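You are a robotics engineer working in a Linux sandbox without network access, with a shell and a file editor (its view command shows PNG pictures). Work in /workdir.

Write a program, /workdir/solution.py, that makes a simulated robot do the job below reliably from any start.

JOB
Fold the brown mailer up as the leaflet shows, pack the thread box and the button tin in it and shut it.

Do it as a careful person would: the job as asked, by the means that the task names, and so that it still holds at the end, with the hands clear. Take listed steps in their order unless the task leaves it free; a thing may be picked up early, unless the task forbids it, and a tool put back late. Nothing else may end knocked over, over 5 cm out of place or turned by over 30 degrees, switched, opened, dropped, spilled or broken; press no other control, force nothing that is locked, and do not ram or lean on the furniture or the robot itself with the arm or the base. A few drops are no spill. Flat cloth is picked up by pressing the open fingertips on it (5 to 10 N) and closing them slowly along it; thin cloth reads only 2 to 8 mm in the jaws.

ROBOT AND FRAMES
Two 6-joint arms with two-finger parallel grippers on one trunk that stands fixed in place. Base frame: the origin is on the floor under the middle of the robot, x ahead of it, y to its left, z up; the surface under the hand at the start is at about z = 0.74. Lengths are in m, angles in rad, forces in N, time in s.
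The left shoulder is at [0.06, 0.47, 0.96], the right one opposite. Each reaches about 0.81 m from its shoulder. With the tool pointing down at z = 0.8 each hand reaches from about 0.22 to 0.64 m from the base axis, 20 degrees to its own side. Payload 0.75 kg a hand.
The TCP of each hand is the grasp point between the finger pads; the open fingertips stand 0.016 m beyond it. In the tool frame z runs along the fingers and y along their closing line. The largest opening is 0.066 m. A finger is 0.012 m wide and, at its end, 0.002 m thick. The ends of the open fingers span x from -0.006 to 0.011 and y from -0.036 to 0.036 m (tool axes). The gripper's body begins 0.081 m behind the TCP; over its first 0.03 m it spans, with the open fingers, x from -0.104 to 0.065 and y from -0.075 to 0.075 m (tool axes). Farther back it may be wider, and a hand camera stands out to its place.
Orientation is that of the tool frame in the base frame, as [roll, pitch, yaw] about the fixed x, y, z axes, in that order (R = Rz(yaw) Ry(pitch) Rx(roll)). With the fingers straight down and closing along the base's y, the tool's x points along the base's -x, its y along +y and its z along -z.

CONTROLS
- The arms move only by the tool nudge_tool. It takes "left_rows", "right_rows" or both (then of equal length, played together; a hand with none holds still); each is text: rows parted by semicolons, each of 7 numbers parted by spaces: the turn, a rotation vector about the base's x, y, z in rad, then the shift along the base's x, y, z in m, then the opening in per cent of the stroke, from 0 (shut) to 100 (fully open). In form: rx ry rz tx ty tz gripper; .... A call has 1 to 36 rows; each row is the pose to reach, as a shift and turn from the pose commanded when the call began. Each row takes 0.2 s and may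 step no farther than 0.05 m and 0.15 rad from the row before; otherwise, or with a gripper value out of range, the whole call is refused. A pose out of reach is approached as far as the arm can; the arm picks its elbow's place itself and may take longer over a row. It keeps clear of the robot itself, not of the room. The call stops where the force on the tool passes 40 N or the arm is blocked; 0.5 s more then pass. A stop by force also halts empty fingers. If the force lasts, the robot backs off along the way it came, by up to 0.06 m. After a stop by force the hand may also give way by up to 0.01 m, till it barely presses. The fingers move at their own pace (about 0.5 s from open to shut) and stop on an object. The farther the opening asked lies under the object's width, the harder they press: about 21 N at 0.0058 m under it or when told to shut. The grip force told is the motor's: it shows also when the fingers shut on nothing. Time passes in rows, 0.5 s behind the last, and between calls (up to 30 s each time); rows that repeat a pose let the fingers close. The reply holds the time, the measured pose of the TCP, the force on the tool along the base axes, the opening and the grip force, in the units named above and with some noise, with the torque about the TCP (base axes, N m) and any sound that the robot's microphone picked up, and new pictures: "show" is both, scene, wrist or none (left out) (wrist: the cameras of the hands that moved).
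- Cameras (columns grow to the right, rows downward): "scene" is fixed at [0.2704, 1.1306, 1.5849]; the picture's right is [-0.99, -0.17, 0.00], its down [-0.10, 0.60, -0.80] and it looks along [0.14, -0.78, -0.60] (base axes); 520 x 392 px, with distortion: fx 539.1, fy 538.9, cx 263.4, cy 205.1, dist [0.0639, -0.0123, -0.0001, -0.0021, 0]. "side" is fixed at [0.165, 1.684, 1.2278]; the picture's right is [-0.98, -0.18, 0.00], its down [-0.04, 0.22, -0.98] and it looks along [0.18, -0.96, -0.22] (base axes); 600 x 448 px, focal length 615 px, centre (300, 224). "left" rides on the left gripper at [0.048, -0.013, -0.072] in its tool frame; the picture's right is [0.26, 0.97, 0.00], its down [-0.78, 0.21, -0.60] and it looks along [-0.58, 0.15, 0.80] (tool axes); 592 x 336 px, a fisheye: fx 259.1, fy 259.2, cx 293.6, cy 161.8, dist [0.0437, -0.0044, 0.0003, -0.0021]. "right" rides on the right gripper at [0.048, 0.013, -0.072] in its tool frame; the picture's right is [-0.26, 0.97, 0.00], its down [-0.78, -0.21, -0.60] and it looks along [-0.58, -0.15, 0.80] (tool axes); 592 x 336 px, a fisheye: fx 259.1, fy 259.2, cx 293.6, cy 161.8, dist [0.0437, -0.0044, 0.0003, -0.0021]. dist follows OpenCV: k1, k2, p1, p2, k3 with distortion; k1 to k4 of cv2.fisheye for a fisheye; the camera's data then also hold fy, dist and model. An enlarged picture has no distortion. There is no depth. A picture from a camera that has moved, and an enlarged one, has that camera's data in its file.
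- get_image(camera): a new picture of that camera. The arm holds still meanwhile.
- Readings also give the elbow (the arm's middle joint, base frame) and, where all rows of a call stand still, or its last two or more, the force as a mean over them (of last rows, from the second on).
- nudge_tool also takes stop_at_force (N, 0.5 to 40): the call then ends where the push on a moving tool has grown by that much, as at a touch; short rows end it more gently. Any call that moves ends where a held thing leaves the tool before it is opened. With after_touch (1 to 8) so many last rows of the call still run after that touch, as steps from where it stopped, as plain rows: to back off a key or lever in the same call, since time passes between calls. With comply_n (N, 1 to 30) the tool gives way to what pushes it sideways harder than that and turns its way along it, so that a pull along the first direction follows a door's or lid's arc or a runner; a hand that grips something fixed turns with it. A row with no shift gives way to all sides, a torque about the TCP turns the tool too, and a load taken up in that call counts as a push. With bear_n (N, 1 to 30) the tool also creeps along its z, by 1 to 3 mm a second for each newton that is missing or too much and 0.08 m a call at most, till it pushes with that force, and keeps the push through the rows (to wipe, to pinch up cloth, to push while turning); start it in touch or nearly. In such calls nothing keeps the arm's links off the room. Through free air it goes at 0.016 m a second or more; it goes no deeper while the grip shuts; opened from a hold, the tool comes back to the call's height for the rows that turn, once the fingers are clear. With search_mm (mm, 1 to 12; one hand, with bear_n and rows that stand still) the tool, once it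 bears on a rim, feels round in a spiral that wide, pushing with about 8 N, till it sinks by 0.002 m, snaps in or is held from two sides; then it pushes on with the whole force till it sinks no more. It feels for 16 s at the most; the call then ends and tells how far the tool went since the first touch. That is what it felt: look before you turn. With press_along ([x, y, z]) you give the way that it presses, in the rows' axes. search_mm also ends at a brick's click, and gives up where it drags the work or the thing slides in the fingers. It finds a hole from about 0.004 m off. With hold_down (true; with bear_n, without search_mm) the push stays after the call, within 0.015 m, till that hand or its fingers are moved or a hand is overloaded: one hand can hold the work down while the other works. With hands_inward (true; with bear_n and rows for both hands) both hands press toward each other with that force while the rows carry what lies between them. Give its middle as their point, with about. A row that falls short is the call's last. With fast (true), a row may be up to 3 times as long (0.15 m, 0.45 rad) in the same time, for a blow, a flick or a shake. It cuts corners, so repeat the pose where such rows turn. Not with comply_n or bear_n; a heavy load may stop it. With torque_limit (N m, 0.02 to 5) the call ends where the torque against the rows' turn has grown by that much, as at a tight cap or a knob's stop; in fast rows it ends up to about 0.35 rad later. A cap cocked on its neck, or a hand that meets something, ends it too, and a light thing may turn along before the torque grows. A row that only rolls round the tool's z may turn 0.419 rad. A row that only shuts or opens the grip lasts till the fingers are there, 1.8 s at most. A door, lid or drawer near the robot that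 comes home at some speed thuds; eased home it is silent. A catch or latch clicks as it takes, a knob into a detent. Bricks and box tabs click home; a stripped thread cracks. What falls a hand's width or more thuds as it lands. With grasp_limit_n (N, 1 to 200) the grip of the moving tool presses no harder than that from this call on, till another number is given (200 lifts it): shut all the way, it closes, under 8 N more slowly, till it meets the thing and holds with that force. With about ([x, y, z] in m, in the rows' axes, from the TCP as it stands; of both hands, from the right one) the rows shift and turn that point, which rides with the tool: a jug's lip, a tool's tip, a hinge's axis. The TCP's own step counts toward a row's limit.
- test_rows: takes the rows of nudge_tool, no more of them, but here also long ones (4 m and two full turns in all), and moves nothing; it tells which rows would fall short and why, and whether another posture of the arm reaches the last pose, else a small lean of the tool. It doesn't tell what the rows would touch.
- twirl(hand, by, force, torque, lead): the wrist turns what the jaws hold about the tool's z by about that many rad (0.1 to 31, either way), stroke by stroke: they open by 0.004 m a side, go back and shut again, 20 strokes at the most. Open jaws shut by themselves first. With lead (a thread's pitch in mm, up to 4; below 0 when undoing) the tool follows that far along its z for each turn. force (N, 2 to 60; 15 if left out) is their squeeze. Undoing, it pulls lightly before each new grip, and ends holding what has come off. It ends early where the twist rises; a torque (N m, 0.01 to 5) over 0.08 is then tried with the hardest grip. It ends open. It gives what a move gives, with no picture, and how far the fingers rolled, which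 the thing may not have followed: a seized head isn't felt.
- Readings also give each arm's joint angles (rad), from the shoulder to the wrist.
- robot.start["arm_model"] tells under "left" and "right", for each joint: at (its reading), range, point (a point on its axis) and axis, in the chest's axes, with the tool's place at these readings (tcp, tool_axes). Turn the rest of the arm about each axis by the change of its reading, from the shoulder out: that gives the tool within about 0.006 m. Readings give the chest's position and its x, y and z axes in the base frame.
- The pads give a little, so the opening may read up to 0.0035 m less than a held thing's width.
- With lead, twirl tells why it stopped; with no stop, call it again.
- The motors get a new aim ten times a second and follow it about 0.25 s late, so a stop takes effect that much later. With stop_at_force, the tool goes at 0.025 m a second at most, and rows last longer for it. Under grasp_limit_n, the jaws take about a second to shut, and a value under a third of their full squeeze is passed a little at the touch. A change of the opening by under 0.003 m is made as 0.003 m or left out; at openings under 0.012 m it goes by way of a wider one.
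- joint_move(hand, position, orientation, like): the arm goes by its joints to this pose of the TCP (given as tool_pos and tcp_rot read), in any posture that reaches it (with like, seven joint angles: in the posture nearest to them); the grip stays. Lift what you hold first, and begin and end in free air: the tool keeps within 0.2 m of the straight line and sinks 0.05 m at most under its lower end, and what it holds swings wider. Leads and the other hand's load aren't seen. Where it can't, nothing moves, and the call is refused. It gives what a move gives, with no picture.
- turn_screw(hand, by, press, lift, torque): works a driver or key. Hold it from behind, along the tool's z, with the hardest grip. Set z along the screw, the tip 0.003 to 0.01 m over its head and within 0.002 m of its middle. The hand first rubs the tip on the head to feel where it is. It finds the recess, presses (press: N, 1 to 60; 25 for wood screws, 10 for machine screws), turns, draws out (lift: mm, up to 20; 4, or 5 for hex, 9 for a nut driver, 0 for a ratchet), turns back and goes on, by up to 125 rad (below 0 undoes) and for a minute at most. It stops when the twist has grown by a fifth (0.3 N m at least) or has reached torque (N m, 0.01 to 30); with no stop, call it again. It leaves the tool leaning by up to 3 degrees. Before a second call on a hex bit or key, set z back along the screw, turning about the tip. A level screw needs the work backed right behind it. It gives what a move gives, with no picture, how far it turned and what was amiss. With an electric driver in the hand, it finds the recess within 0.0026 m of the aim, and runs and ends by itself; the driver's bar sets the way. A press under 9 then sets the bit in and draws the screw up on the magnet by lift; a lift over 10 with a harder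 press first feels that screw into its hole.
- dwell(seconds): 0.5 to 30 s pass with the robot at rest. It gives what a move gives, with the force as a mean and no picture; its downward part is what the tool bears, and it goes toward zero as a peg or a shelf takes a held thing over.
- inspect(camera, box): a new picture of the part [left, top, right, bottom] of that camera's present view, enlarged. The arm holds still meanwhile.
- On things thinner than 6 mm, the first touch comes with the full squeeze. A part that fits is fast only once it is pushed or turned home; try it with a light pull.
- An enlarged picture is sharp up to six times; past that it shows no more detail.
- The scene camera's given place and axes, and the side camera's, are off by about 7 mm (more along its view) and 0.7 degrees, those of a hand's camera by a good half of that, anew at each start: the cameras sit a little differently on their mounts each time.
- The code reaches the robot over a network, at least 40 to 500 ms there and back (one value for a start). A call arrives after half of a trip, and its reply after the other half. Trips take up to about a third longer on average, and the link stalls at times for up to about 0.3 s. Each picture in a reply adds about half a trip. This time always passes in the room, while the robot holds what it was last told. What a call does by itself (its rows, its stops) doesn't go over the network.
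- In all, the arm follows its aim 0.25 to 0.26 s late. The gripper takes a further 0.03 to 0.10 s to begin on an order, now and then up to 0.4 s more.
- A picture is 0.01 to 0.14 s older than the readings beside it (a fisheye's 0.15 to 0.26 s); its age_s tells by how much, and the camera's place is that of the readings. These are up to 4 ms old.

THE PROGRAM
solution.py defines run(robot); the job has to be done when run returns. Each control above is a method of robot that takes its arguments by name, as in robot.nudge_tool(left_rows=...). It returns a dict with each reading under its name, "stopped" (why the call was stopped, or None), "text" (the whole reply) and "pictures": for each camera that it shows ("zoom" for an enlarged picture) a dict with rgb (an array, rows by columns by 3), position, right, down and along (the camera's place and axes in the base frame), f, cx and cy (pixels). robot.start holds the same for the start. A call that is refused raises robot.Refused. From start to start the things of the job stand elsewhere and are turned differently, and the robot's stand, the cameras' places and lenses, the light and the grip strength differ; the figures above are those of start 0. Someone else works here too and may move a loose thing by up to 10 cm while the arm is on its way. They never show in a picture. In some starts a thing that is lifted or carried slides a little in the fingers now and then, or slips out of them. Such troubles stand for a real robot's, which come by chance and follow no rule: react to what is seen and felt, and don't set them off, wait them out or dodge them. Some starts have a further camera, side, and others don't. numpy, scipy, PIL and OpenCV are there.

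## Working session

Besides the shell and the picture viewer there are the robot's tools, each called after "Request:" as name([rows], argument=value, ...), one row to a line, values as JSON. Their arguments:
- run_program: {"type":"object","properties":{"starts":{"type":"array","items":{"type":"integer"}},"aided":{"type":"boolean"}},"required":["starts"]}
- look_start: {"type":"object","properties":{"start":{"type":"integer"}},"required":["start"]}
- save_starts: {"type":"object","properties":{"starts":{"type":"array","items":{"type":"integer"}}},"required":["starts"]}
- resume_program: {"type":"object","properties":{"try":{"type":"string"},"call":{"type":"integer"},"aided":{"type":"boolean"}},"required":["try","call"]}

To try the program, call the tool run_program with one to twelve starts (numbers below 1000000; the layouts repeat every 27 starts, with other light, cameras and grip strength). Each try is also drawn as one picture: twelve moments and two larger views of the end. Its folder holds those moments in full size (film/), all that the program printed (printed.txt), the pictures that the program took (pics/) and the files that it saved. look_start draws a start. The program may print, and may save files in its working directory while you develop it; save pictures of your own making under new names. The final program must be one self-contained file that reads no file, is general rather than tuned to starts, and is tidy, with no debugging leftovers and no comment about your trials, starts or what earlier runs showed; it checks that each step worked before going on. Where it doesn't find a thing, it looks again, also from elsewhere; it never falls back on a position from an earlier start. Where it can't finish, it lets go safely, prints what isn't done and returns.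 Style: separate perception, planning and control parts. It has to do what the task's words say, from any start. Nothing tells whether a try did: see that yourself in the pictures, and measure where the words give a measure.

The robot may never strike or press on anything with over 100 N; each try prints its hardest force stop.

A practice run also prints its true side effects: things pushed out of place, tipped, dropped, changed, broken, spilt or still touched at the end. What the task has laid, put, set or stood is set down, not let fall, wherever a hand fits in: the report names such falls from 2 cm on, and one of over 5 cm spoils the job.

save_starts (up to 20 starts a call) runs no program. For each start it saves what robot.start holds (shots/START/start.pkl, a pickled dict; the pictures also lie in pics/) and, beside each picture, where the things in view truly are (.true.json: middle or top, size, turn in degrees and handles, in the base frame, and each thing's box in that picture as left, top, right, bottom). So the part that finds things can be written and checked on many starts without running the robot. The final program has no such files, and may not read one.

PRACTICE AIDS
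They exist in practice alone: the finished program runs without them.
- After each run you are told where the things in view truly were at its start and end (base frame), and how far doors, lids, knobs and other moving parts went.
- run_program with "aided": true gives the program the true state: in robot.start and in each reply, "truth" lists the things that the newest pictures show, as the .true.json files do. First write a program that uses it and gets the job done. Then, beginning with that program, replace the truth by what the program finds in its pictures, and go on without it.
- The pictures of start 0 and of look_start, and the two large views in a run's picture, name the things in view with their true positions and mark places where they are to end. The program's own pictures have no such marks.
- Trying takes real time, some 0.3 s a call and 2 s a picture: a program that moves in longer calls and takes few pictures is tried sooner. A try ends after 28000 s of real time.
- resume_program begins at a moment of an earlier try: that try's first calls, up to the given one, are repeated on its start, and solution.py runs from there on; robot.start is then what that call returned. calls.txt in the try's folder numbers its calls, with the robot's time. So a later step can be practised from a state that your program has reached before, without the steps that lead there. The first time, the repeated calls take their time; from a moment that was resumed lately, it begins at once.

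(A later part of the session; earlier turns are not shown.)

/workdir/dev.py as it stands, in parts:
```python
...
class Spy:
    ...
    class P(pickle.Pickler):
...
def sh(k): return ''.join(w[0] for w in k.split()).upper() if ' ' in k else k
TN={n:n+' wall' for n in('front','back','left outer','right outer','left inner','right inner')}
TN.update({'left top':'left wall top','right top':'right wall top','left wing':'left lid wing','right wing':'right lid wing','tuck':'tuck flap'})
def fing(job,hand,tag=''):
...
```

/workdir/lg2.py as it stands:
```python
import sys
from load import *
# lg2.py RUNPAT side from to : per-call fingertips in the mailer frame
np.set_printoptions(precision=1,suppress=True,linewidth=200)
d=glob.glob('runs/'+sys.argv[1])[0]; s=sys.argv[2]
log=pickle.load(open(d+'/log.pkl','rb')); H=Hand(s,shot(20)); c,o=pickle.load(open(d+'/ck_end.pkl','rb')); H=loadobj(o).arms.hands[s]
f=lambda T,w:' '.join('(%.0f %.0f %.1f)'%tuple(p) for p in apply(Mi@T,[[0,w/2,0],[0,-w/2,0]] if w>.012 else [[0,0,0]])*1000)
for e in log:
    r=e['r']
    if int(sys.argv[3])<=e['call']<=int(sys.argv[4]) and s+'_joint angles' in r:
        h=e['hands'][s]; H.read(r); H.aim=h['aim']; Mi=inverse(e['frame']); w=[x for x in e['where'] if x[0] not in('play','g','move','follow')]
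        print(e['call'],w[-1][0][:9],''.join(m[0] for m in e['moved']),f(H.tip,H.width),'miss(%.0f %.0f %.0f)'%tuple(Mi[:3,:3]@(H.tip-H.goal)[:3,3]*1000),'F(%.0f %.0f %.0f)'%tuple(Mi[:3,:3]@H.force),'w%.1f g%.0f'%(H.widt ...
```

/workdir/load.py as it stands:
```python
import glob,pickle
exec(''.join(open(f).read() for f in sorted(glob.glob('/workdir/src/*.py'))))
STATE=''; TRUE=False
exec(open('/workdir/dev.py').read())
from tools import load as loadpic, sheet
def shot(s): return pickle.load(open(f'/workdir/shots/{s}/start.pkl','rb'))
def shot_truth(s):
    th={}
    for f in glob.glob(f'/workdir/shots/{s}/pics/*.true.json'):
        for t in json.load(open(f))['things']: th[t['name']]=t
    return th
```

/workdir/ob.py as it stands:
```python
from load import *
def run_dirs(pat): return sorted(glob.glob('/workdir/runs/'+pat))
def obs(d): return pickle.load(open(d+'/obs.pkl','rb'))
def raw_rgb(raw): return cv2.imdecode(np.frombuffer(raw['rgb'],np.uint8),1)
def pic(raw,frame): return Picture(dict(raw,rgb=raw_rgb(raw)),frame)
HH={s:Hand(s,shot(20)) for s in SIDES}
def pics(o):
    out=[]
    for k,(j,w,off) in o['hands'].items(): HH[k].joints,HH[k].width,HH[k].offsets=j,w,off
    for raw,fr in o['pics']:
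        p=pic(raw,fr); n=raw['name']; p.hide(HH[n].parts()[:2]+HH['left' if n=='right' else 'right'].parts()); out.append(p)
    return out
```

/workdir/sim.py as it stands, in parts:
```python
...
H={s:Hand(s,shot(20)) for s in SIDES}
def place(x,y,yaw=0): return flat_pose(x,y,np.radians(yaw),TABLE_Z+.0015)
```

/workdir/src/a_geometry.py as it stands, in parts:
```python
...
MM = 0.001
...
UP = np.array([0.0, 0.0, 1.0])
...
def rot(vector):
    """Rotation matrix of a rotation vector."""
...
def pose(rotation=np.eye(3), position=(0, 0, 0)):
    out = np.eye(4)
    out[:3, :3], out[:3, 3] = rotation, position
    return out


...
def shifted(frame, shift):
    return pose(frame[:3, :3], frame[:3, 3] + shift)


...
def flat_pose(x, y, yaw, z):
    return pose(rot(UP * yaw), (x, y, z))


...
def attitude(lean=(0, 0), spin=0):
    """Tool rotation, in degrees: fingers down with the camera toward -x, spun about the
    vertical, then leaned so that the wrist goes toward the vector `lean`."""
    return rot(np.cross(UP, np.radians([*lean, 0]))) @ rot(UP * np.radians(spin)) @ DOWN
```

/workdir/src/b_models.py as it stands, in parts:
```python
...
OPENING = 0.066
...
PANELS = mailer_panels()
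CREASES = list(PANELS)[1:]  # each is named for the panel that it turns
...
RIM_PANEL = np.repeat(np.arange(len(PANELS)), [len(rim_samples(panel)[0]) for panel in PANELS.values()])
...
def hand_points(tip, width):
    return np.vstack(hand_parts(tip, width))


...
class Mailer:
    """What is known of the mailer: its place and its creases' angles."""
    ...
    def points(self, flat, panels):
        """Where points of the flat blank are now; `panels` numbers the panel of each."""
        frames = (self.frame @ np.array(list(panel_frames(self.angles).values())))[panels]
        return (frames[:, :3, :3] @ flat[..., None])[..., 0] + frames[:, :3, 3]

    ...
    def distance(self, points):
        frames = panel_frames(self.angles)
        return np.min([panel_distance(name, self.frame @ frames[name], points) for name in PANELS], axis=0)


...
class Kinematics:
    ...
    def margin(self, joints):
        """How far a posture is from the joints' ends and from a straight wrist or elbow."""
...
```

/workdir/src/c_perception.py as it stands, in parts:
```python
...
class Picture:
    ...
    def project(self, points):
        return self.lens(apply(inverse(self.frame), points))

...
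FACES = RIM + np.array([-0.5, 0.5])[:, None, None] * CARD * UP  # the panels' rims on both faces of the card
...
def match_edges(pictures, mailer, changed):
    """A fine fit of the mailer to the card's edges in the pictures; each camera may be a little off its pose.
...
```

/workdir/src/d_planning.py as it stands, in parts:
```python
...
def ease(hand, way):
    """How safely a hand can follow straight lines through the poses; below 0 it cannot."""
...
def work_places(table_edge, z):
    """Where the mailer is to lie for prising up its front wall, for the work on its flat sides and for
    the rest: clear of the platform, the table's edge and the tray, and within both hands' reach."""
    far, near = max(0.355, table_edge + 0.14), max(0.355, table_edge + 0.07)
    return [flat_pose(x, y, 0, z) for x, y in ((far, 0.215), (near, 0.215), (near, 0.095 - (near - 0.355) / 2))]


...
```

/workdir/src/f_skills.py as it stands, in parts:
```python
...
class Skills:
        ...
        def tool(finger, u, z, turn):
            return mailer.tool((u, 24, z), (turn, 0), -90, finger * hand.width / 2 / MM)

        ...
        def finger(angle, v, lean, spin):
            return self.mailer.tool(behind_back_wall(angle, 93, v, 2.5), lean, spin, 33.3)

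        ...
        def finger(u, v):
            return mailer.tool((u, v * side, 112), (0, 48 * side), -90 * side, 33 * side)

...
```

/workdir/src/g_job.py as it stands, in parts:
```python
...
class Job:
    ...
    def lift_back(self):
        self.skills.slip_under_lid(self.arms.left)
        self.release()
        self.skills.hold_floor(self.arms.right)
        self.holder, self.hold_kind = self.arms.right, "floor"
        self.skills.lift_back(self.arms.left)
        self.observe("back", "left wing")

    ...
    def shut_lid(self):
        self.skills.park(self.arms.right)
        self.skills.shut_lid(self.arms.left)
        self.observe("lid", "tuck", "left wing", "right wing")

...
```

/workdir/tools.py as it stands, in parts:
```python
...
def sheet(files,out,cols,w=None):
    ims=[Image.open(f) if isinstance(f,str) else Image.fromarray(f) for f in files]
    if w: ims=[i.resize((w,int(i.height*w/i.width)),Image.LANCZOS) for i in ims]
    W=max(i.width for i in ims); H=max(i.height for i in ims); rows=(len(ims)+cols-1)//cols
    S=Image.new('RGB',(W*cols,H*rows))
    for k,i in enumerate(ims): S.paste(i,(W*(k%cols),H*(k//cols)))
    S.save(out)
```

View /workdir/v/a.png

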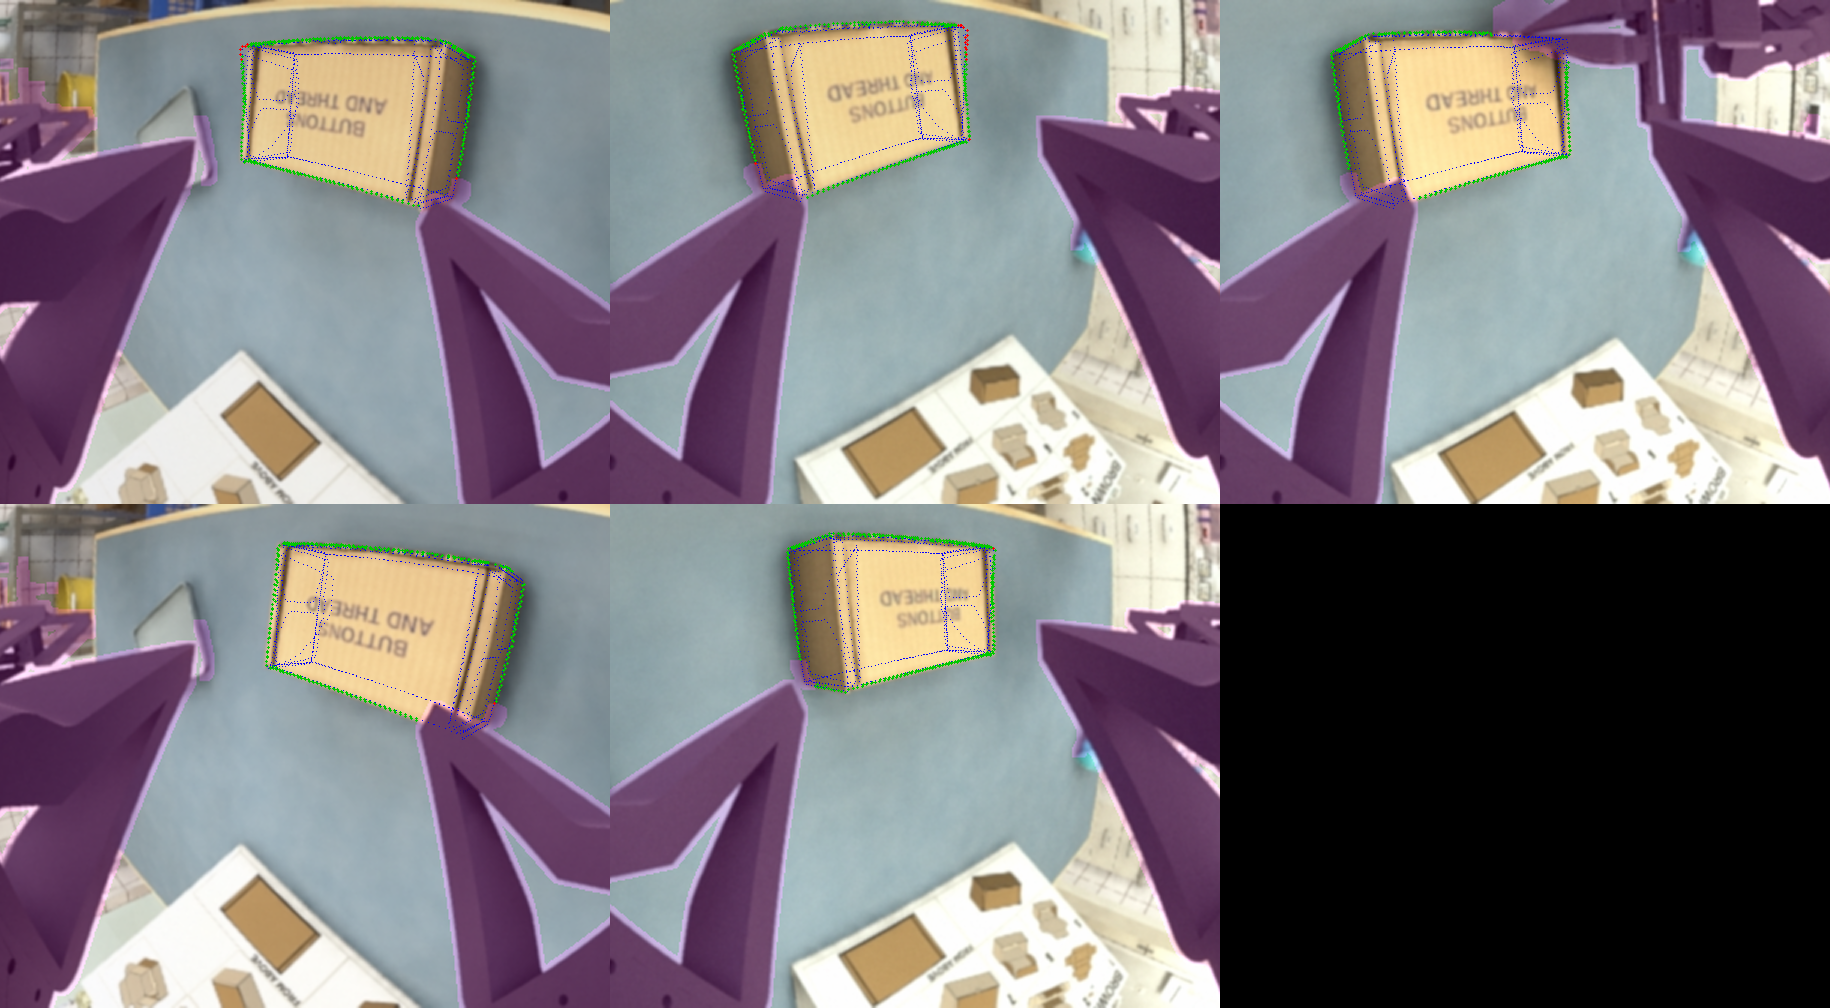

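```bash
cd /workdir && cat > t.py <<'E'
from trk import *
d='runs/063_start20'; O=obs(d); ims=[]
for k in (50,52):
    o=O[k]; P=pics(o); M=Mailer(o['frame'],{n:o['angles'][n] for n in CREASES})
    print(k,{sh(n):round(a) for n,a in M.angles.items()})
    for lid in (95,91,87,83,79,75):
        M.angles.update({'lid':lid,'tuck':90,'left wing':89,'right wing':89})
        m,q=match_edges(P,M,('lid',)); m2,q2=match_edges(P,M,())
        print(lid,'q%.2f lid %.1f front %.1f back %.1f'%(q,m.angles['lid'],m.angles['front'],m.angles['back']),'| q%.2f lid %.1f front %.1f back %.1f'%(q2,m2.angles['lid'],m2.angles['front'],m2.angles['back']))
    M.angles['lid']=91; m,q=match_edges(P,M,())
    for p in P:
        c=p.project(m.frame[:3,3]+[0,0,.04]).astype(int); im=np.clip(p.rgb,0,255).astype(np.uint8); s=4
        im=cv2.resize(im,None,fx=s,fy=s,interpolation=cv2.INTER_CUBIC)
        keep=np.isin(RIM_PANEL,[list(PANELS).index(n) for n in('lid','front','back','left top','right top')])
        for x,y in p.project(m.points(FACES[0],RIM_PANEL))[keep]: cv2.circle(im,(int(x*s+s/2),int(y*s+s/2)),1,(0,0,255),-1)
        ims.append(im[0:170*s,max(0,c[0]-100)*s:(c[0]+100)*s])
sheet(ims,'v/a.png',2)
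E
python3 t.py
```

```text
50 {'front': 90, 'back': 89, 'lid': 90, 'tuck': 90, 'LO': 90, 'LT': 91, 'LI': 90, 'LFE': 84, 'LBE': 93, 'LW': 87, 'RO': 90, 'RT': 91, 'RI': 90, 'RFE': 83, 'RBE': 88, 'RW': 88}
95 q0.91 lid 79.7 front 89.8 back 91.6 | q0.95 lid 82.5 front 90.1 back 91.6
91 q0.91 lid 79.5 front 89.7 back 91.6 | q0.95 lid 82.2 front 90.0 back 91.6
87 q0.94 lid 81.7 front 89.9 back 91.7 | q0.94 lid 82.0 front 90.0 back 91.6
83 q0.94 lid 81.7 front 89.9 back 91.7 | q0.94 lid 81.8 front 90.0 back 91.7
79 q0.94 lid 81.7 front 89.9 back 91.7 | q0.94 lid 81.6 front 89.9 back 91.8
75 q0.94 lid 81.7 front 89.9 back 91.7 | q0.94 lid 81.4 front 89.8 back 91.8
52 {'front': 89, 'back': 91, 'lid': 81, 'tuck': 87, 'LO': 91, 'LT': 91, 'LI': 90, 'LFE': 83, 'LBE': 93, 'LW': 108, 'RO': 92, 'RT': 91, 'RI': 90, 'RFE': 83, 'RBE': 88, 'RW': 111}
95 q0.65 lid 76.8 front 91.1 back 89.6 | q0.48 lid 86.0 front 94.1 back 87.3
91 q0.52 lid 83.9 front 93.1 back 88.3 | q0.49 lid 85.4 front 94.1 back 87.3
87 q0.58 lid 81.3 front 91.9 back 89.4 | q0.52 lid 83.8 front 93.6 back 87.8
83 q0.59 lid 82.1 front 92.4 back 89.0 | q0.61 lid 82.4 front 92.3 back 89.0
79 q0.70 lid 82.0 front 91.3 back 90.1 | q0.71 lid 81.7 front 91.0 back 90.4
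75 q0.64 lid 80.9 front 91.6 back 89.2 | q0.63 lid 79.6 front 91.4 back 89.4
```

View /workdir/v/a.png

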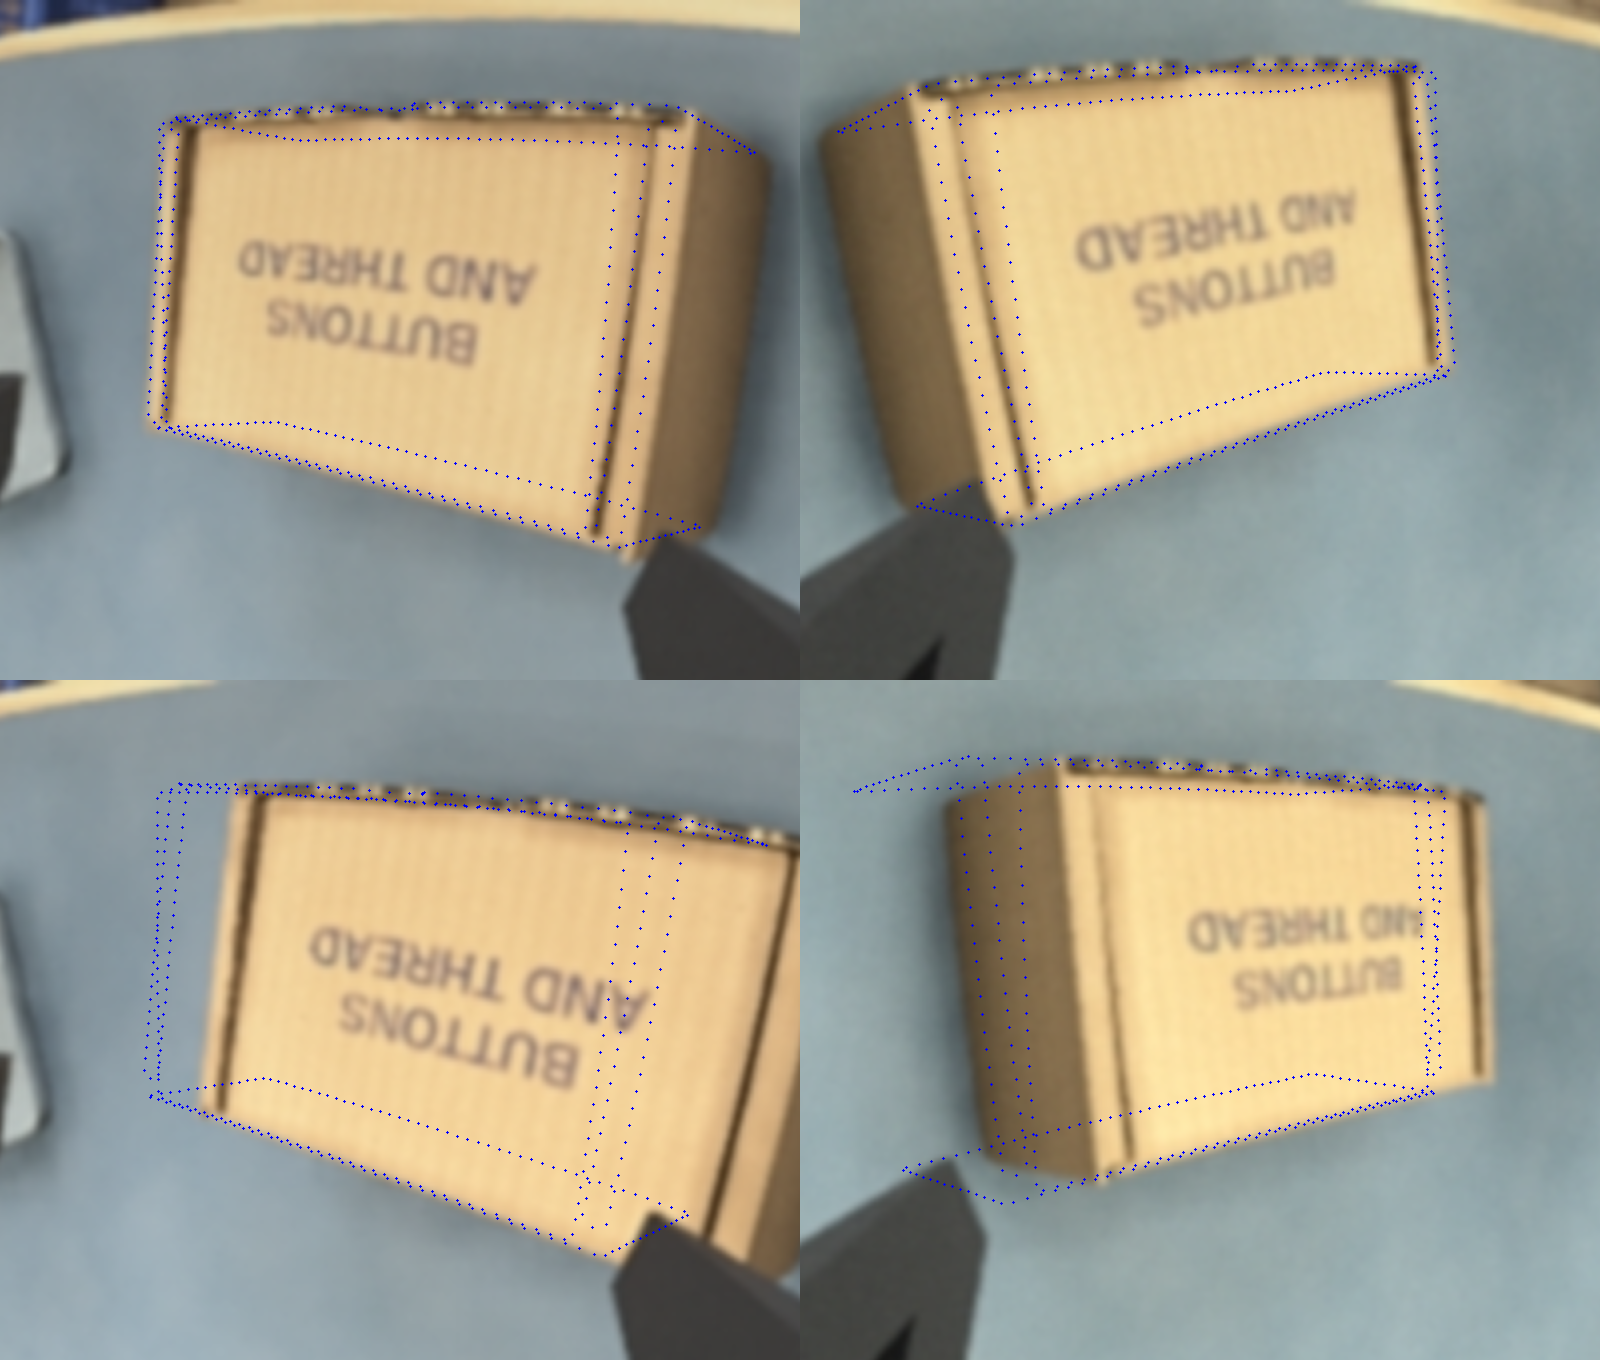

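```bash
cd /workdir
python3 lg2.py 063_start1 left 135 142; echo; python3 lg2.py 063_start8 left 151 158; echo; python3 lg2.py 063_start20 left 134 141; echo; python3 lg2.py 063_start1 left 184 196; echo;  python3 lg2.py 063_start20 left 170 195
```

```text
136 call l (152 152 25.8) (127 147 47.4) miss(0 -0 0) F(-10 -1 4) w33.1 g0  
137 call l (1 47 56.8) miss(0 2 0) F(9 -2 -2) w0.0 g0  
138 call l (10 41 38.3) miss(-2 1 4) F(-3 4 18) w0.8 g4  
139 call l (-10 42 34.1) miss(-20 1 -4) F(13 -1 18) w0.0 g0  
140 call  (-15 42 30.3) miss(-25 0 -8) F(11 -2 11) w0.0 g0  
141 call  (-20 42 27.0) miss(-30 0 -11) F(7 -2 10) w0.0 g0  
142 call l (90 152 70.9) miss(-1 2 -5) F(12 0 -6) w0.0 g0  

152 call l (139 150 38.3) miss(-0 -0 2) F(-15 -2 5) w11.2 g0  
153 call l (1 47 57.0) miss(1 2 0) F(11 -3 -2) w0.0 g4  
154 call l (15 40 38.4) miss(2 1 4) F(7 -2 2) w0.0 g4  
155 call l (-7 41 34.1) miss(-21 0 -4) F(8 -0 18) w0.0 g4  
156 call  (-12 40 29.1) miss(-26 -0 -9) F(10 -1 11) w0.0 g4  
157 call  (-15 41 26.7) miss(-29 0 -12) F(8 -0 8) w0.0 g4  
158 call l (90 152 70.2) miss(-1 2 -5) F(16 1 -5) w0.0 g4  

135 call l (153 152 26.5) (129 147 47.3) miss(2 -0 0) F(-10 -2 4) w31.9 g0  
136 call l (1 47 57.0) miss(1 2 0) F(8 -3 -2) w0.0 g7  
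137 call l (13 42 36.8) miss(1 2 2) F(1 0 8) w0.0 g7  
138 call l (-7 42 32.4) miss(-21 1 -4) F(15 -1 18) w0.0 g7  
139 call  (-14 42 27.5) miss(-27 0 -9) F(11 -1 11) w0.0 g7  
140 call  (-17 41 26.1) miss(-31 -0 -11) F(9 -1 10) w0.0 g7  
141 call l (89 153 71.6) miss(-2 3 -4) F(12 -0 -5) w0.0 g7  

185 call l (81 139 63.1) miss(-1 -21 45) F(-1 -0 -1) w0.0 g20 row 25 (left hand): the held thing left the tool; 
186 call  (81 139 63.0) miss(-1 -21 45) F(0 -0 0) w0.0 g20  
187 call  (82 139 60.1) miss(1 -20 42) F(1 1 3) w0.0 g20  
188 call lr (78 160 13.9) miss(-4 0 -4) F(1 -0 3) w0.0 g20  
189 call l (77 127 15.6) miss(-2 2 -2) F(7 1 -8) w0.0 g20  
190 call l (80 124 19.5) miss(1 -0 1) F(-1 0 -8) w0.0 g20  
191 call l (75 122 17.3) miss(-4 -2 -1) F(2 1 3) w0.0 g21  
192 call l (40 53 22.1) miss(1 -1 -2) F(-5 1 4) w0.0 g20  
193 call  (40 53 21.9) miss(1 -1 -2) F(-4 1 4) w0.0 g20  
194 call l (17 102 26.9) miss(-4 -2 -0) F(3 -0 -6) w0.0 g20  
195 call l (1 146 65.0) miss(-3 -2 -0) F(5 -0 -7) w0.0 g21  
196 call l (17 148 182.8) (6 104 230.8) miss(-1 1 -2) F(-7 -1 -1) w65.7 g0  

171 call l (79 139 63.3) miss(-1 -21 43) F(2 -0 -0) w0.0 g26 row 25 (left hand): the held thing left the tool; 
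172 call  (79 139 63.3) miss(-1 -21 43) F(1 1 -1) w0.0 g26  
173 call  (81 140 62.2) miss(1 -20 42) F(2 1 3) w0.0 g26  
174 call lr (77 161 15.9) miss(-3 1 -5) F(2 0 3) w0.0 g26  
175 call l (75 127 18.3) miss(-2 2 -3) F(6 2 -2) w0.0 g26  
176 call l (79 124 22.5) miss(2 -1 2) F(-2 1 -6) w0.0 g26  
177 call l (73 125 19.5) miss(-3 0 -1) F(5 1 -8) w0.0 g26  
178 call l (36 53 20.8) miss(-0 -0 -2) F(-4 1 4) w0.0 g25  
179 call  (37 53 20.0) miss(-0 -0 -3) F(-3 2 3) w0.0 g26  
180 call l (15 103 23.7) miss(-4 -1 -0) F(5 -1 -8) w0.0 g26  
181 call l (-1 146 61.9) miss(-3 -1 -0) F(5 -1 -7) w0.0 g26  
182 call l (17 147 183.9) (6 104 232.0) miss(-1 0 -1) F(-8 -1 -1) w65.8 g0  
184 call l (-20 221 218.6) (-71 181 229.2) miss(0 -0 -0) F(7 0 3) w65.8 g0  
186 call l (77 151 33.7) miss(-7 -9 21) F(3 1 3) w0.0 g8  
187 call l (80 160 7.7) miss(-4 0 -5) F(1 0 3) w0.0 g8  
188 call l (80 129 12.2) miss(-1 4 -1) F(6 3 -8) w0.0 g8  
189 call l (85 127 13.5) miss(4 2 0) F(-5 2 5) w0.0 g8  
190 call l (81 128 12.5) miss(0 4 -1) F(7 2 -8) w0.0 g8  
191 call l (41 51 22.9) miss(-3 -3 -3) F(-5 3 5) w0.0 g7  
192 call  (42 51 23.3) miss(-1 -3 -3) F(-5 2 4) w0.0 g8  
193 call l (21 100 32.4) miss(-5 -4 1) F(5 -2 -7) w0.0 g8  
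194 call l (6 143 71.8) miss(-4 -4 2) F(6 -0 -8) w0.0 g7  
195 call l (18 147 185.7) (7 104 233.7) miss(-0 0 1) F(-1 -0 -5) w65.5 g0  
```

```bash
cd /workdir && cat > t.py <<'E'
from sim import *
A=dict.fromkeys(CREASES,90.); A.update({'lid':0,'tuck':0,'left wing':8,'right wing':0})
h=H['right']
def room(m,g): return min(m.distance(hand_points(t,OPENING)).min() for t in (g,shifted(g,.04*UP),shifted(g,.08*UP)))
for n in range(27):
    t=shot_truth(n); x0=t['brown mailer']['centre'][0]; P=work_places(x0-.1,.7415)[2]; out='%2d P2(%.0f %.0f)'%(n,*P[:2,3]*1000)
    for name,rd in(('thread box',0),('button tin',1)):
        x=t[name]; F=flat_pose(*x['centre'][:2],np.radians(x['yaw']),.744); m=Mailer(shifted(P,[0,-.012,0]),A)
        out+='  %s uv(%4.0f %4.0f) y%4.0f'%(name[:1],*(F-m.frame)[:2,3]*1000,x['yaw'])
        for lean in(17,9,0):
            r=[]
            for turn in range(0,360,30 if rd else 180):
                g=F@pose(rot(UP*np.radians(turn))@attitude((-lean,0),180),7*MM*UP); e=ease(h,[shifted(g,.08*UP),g])
                if e>.1: r.append(room(m,g)*1000)
            out+=' %4.0f'%max(r,default=-99)
    print(out)
for x in(.355,.385,.41):
  for y in(.08,.1,.12,.14,.16):
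    m=Mailer(place(x,y)); print(x,y,'%.2f %.2f'%(min(h.margin(m.tool((u,-22,z),(-17,-3),180)) for u,z in((-22,98),(0,78),(0,7))),h.margin(m.tool((0,-17,9),(-17,-4),180))),end=' | ')
  print()
E
python3 t.py
```

```text
 0 P2(355 95)  t uv(   8 -285) y 123  118  107   95  b uv(  76 -234) y 137   71   58   44
 1 P2(355 95)  t uv(  12 -177) y -76   24   24   15  b uv( -69 -202) y -62   88   73   62
 2 P2(355 95)  t uv( 146 -420) y-111  262  252  242  b uv(  64 -395) y -97  226  214  203
 3 P2(355 95)  t uv( 120 -325) y 131  164  152  140  b uv( 180 -266) y 145  147  135  125
 4 P2(355 95)  t uv(   6 -264) y -95  102   89   76  b uv( -79 -262) y -81  135  126  117
 5 P2(355 95)  t uv(  52 -341) y -83  174  161  147  b uv( -32 -357) y -69  202  190  180
 6 P2(355 95)  t uv( -27 -369) y  20  155  190  180  b uv(   8 -447) y  34  280  268  256
 7 P2(355 95)  t uv(  71 -190) y  51   -1   -1    7  b uv( 141 -239) y  65  104   91   78
 8 P2(374 85)  t uv( 187 -203) y-106   83   78  -99  b uv( 104 -186) y -92   39   32   28
 9 P2(355 95)  t uv(  97 -350) y -15  163  155  148  b uv(  82 -434) y  -1  268  255  242
10 P2(355 95)  t uv( 129 -214) y-102   72   59   46  b uv(  45 -203) y -88   37   34   23
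11 P2(355 95)  t uv( 173 -292) y -62  164  151  138  b uv( 100 -337) y -48  177  164  150
12 P2(371 87)  t uv(  68 -277) y   7   74   74   74  b uv(  85 -360) y  21  193  181  169
13 P2(355 95)  t uv( 103 -284) y-135  103   94   86  b uv(  38 -229) y-121   63   51   40
14 P2(355 95)  t uv( -21 -250) y  41   98   23   32  b uv(  38 -311) y  55  146  133  120
15 P2(355 95)  t uv(  61 -306) y  67  133  122  110  b uv( 142 -334) y  81  187  174  161
16 P2(355 95)  t uv(  31 -204) y  24   38   36   24  b uv(  71 -279) y  38  114  102   88
17 P2(355 95)  t uv( 112 -359) y  23  160  160  160  b uv( 151 -434) y  37  280  268  256
18 P2(355 95)  t uv(  56 -421) y 167  220  217  213  b uv(  69 -337) y-179  171  159  145
19 P2(355 95)  t uv(  92 -377) y -50  207  196  185  b uv(  31 -436) y -36  271  258  244
20 P2(355 95)  t uv(  66 -285) y  24   90   83   78  b uv( 106 -360) y  38  199  187  173
21 P2(355 95)  t uv( 103 -320) y-174  124  122  120  b uv(  88 -236) y-160   76   63   50
22 P2(355 95)  t uv(  60 -364) y 105  194  182  168  b uv( 140 -336) y 119  187  174  161
23 P2(355 95)  t uv( -20 -170) y   9   26   24   13  b uv(  -1 -253) y  23   94   84   74
24 P2(355 95)  t uv( 140 -269) y-163   95   90   86  b uv( 109 -190) y-149   45   39   32
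25 P2(355 95)  t uv(  35 -268) y-107  101   88   75  b uv( -48 -248) y -93  110  100   91
26 P2(363 91)  t uv(  27 -326) y  54  154  143  132  b uv(  99 -371) y  68  209  197  183
0.355 0.08 0.20 0.20 | 0.355 0.1 0.11 0.10 | 0.355 0.12 -1.00 -0.07 | 0.355 0.14 -1.00 -1.00 | 0.355 0.16 -1.00 -1.00 | 
0.385 0.08 0.14 0.13 | 0.385 0.1 0.01 0.01 | 0.385 0.12 -1.00 -1.00 | 0.385 0.14 -1.00 -1.00 | 0.385 0.16 -1.00 -1.00 | 
0.41 0.08 0.07 0.06 | 0.41 0.1 -1.00 -1.00 | 0.41 0.12 -1.00 -1.00 | 0.41 0.14 -1.00 -1.00 | 0.41 0.16 -1.00 -1.00 | 
```

```bash
cd /workdir && for r in 061_start1 061_start8 062_start1 062_start8; do [ -f runs/$r/say.txt ] || continue; echo == $r; grep -A5 '^#3' runs/$r/say.txt | grep -v '^#[5-9]' | cut -c1-110; python3 lg2.py $r left 100 200 | grep -n '' | awk '{print}' | grep -E '\((-?[0-9]|-?1[0-9]) 4[0-9] [0-9.]+\) miss' | cut -d: -f2; done; grep -n -B1 -A3 'fingers((141\|fingers((14[0-9]' runs/062_start8/solution.py | head -20
```

```text
== 061_start1
#3 [189] t352 fold the back wall
 O[195] q0.88 (350 205 y0) d(2 2 0)  
 O[201] q0.88 (348 203 y1) d(2 1 0)  
  [204] row 5 (left hand): the force on the tool passed its limit a
 RECOVER[206] stopped in row 5 (left hand): the force on the tool passed its limit at 49 N (the readings fold_
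FAILURE RuntimeError strict experiment:1913 go:1905 carry_out:1785 recover:1897
== 061_start8
#3 [214] t392 fold the back wall
 O[220] q0.89 (388 209 y-1) d(-5 2 0)  LW=0/30
 O[227] q0.90 (385 207 y-1) d(-6 2 -1)  LW=0/30
 O[236] q0.82 (380 205 y1) d(-5 1 -1)  front=79/78 back=88/88 lid=0/0 LBE=-0/-14 LW=0/22 RBE=1/-14
#4 [236] t443 fold the left back ear in
 O[246] q0.90 (381 205 y1) d(-6 2 -0)  back=76/76 LBE=88/88 LW=0/22 RBE=1/-14
== 062_start1
#3 [125] t228 fold the back wall
 O[131] q0.92 (354 204 y-1) d(2 2 -0)  
 O[137] q0.92 (352 203 y-1) d(1 2 0)  
  [140] row 5 (left hand): the force on the tool passed its limit a
 RECOVER[142] stopped in row 5 (left hand): the force on the tool passed its limit at 47 N (the readings fold_
FAILURE RuntimeError strict experiment:1920 go:1912 carry_out:1792 recover:1904
139 call l (1 48 57.1) miss(0 3 1) F(9 -3 -2) w0.0 g10  
140 call l (8 42 34.5) miss(0 2 8) F(1 -1 -2) w0.0 g0 row 5 (left hand)
141 call  (8 42 33.9) miss(0 -0 -1) F(3 -2 8) w0.0 g0  
142 call  (8 42 33.5) miss(-0 0 -1) F(3 -1 6) w0.0 g0  
== 062_start8
#3 [141] t258 fold the back wall
 O[147] q0.95 (386 205 y-1) d(-6 1 -0)  
 O[153] q0.96 (382 202 y-1) d(-7 2 -0)  
 O[162] q0.99 (378 201 y1) d(-6 2 -0)  back=89/89 lid=0/0 LBE=-6/-16 RBE=12/-16
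#4 [162] t308 fold the left back ear in
 O[172] q0.93 (381 200 y-0) d(-5 2 -0)  back=77/77 LBE=88/85 RBE=12/-16
155 call l (3 48 54.9) miss(2 3 -2) F(10 -3 -2) w0.0 g3  
156 call l (15 42 32.2) miss(7 2 5) F(6 -1 13) w0.0 g4  
157 call l (14 41 30.8) miss(7 1 4) F(6 0 15) w0.0 g4  
158 call l (12 41 28.8) miss(4 1 2) F(10 -0 15) w0.0 g3  
159 call  (6 41 25.3) miss(-2 1 -1) F(8 -1 10) w0.0 g3  
1297-                                      (135, 76, 45, (8, 15), -90)), speed=0.09)
1298:        self.arms.move(hand, *fingers((141, 62, 40, (5, 12), -90), (153, 51, 40, (0, 10), -90)), speed=0.04)
1299-        self.arms.settle(hand)
1300-        self.arms.wait(9)
1301-        hand.trim = np.zeros(6)
```

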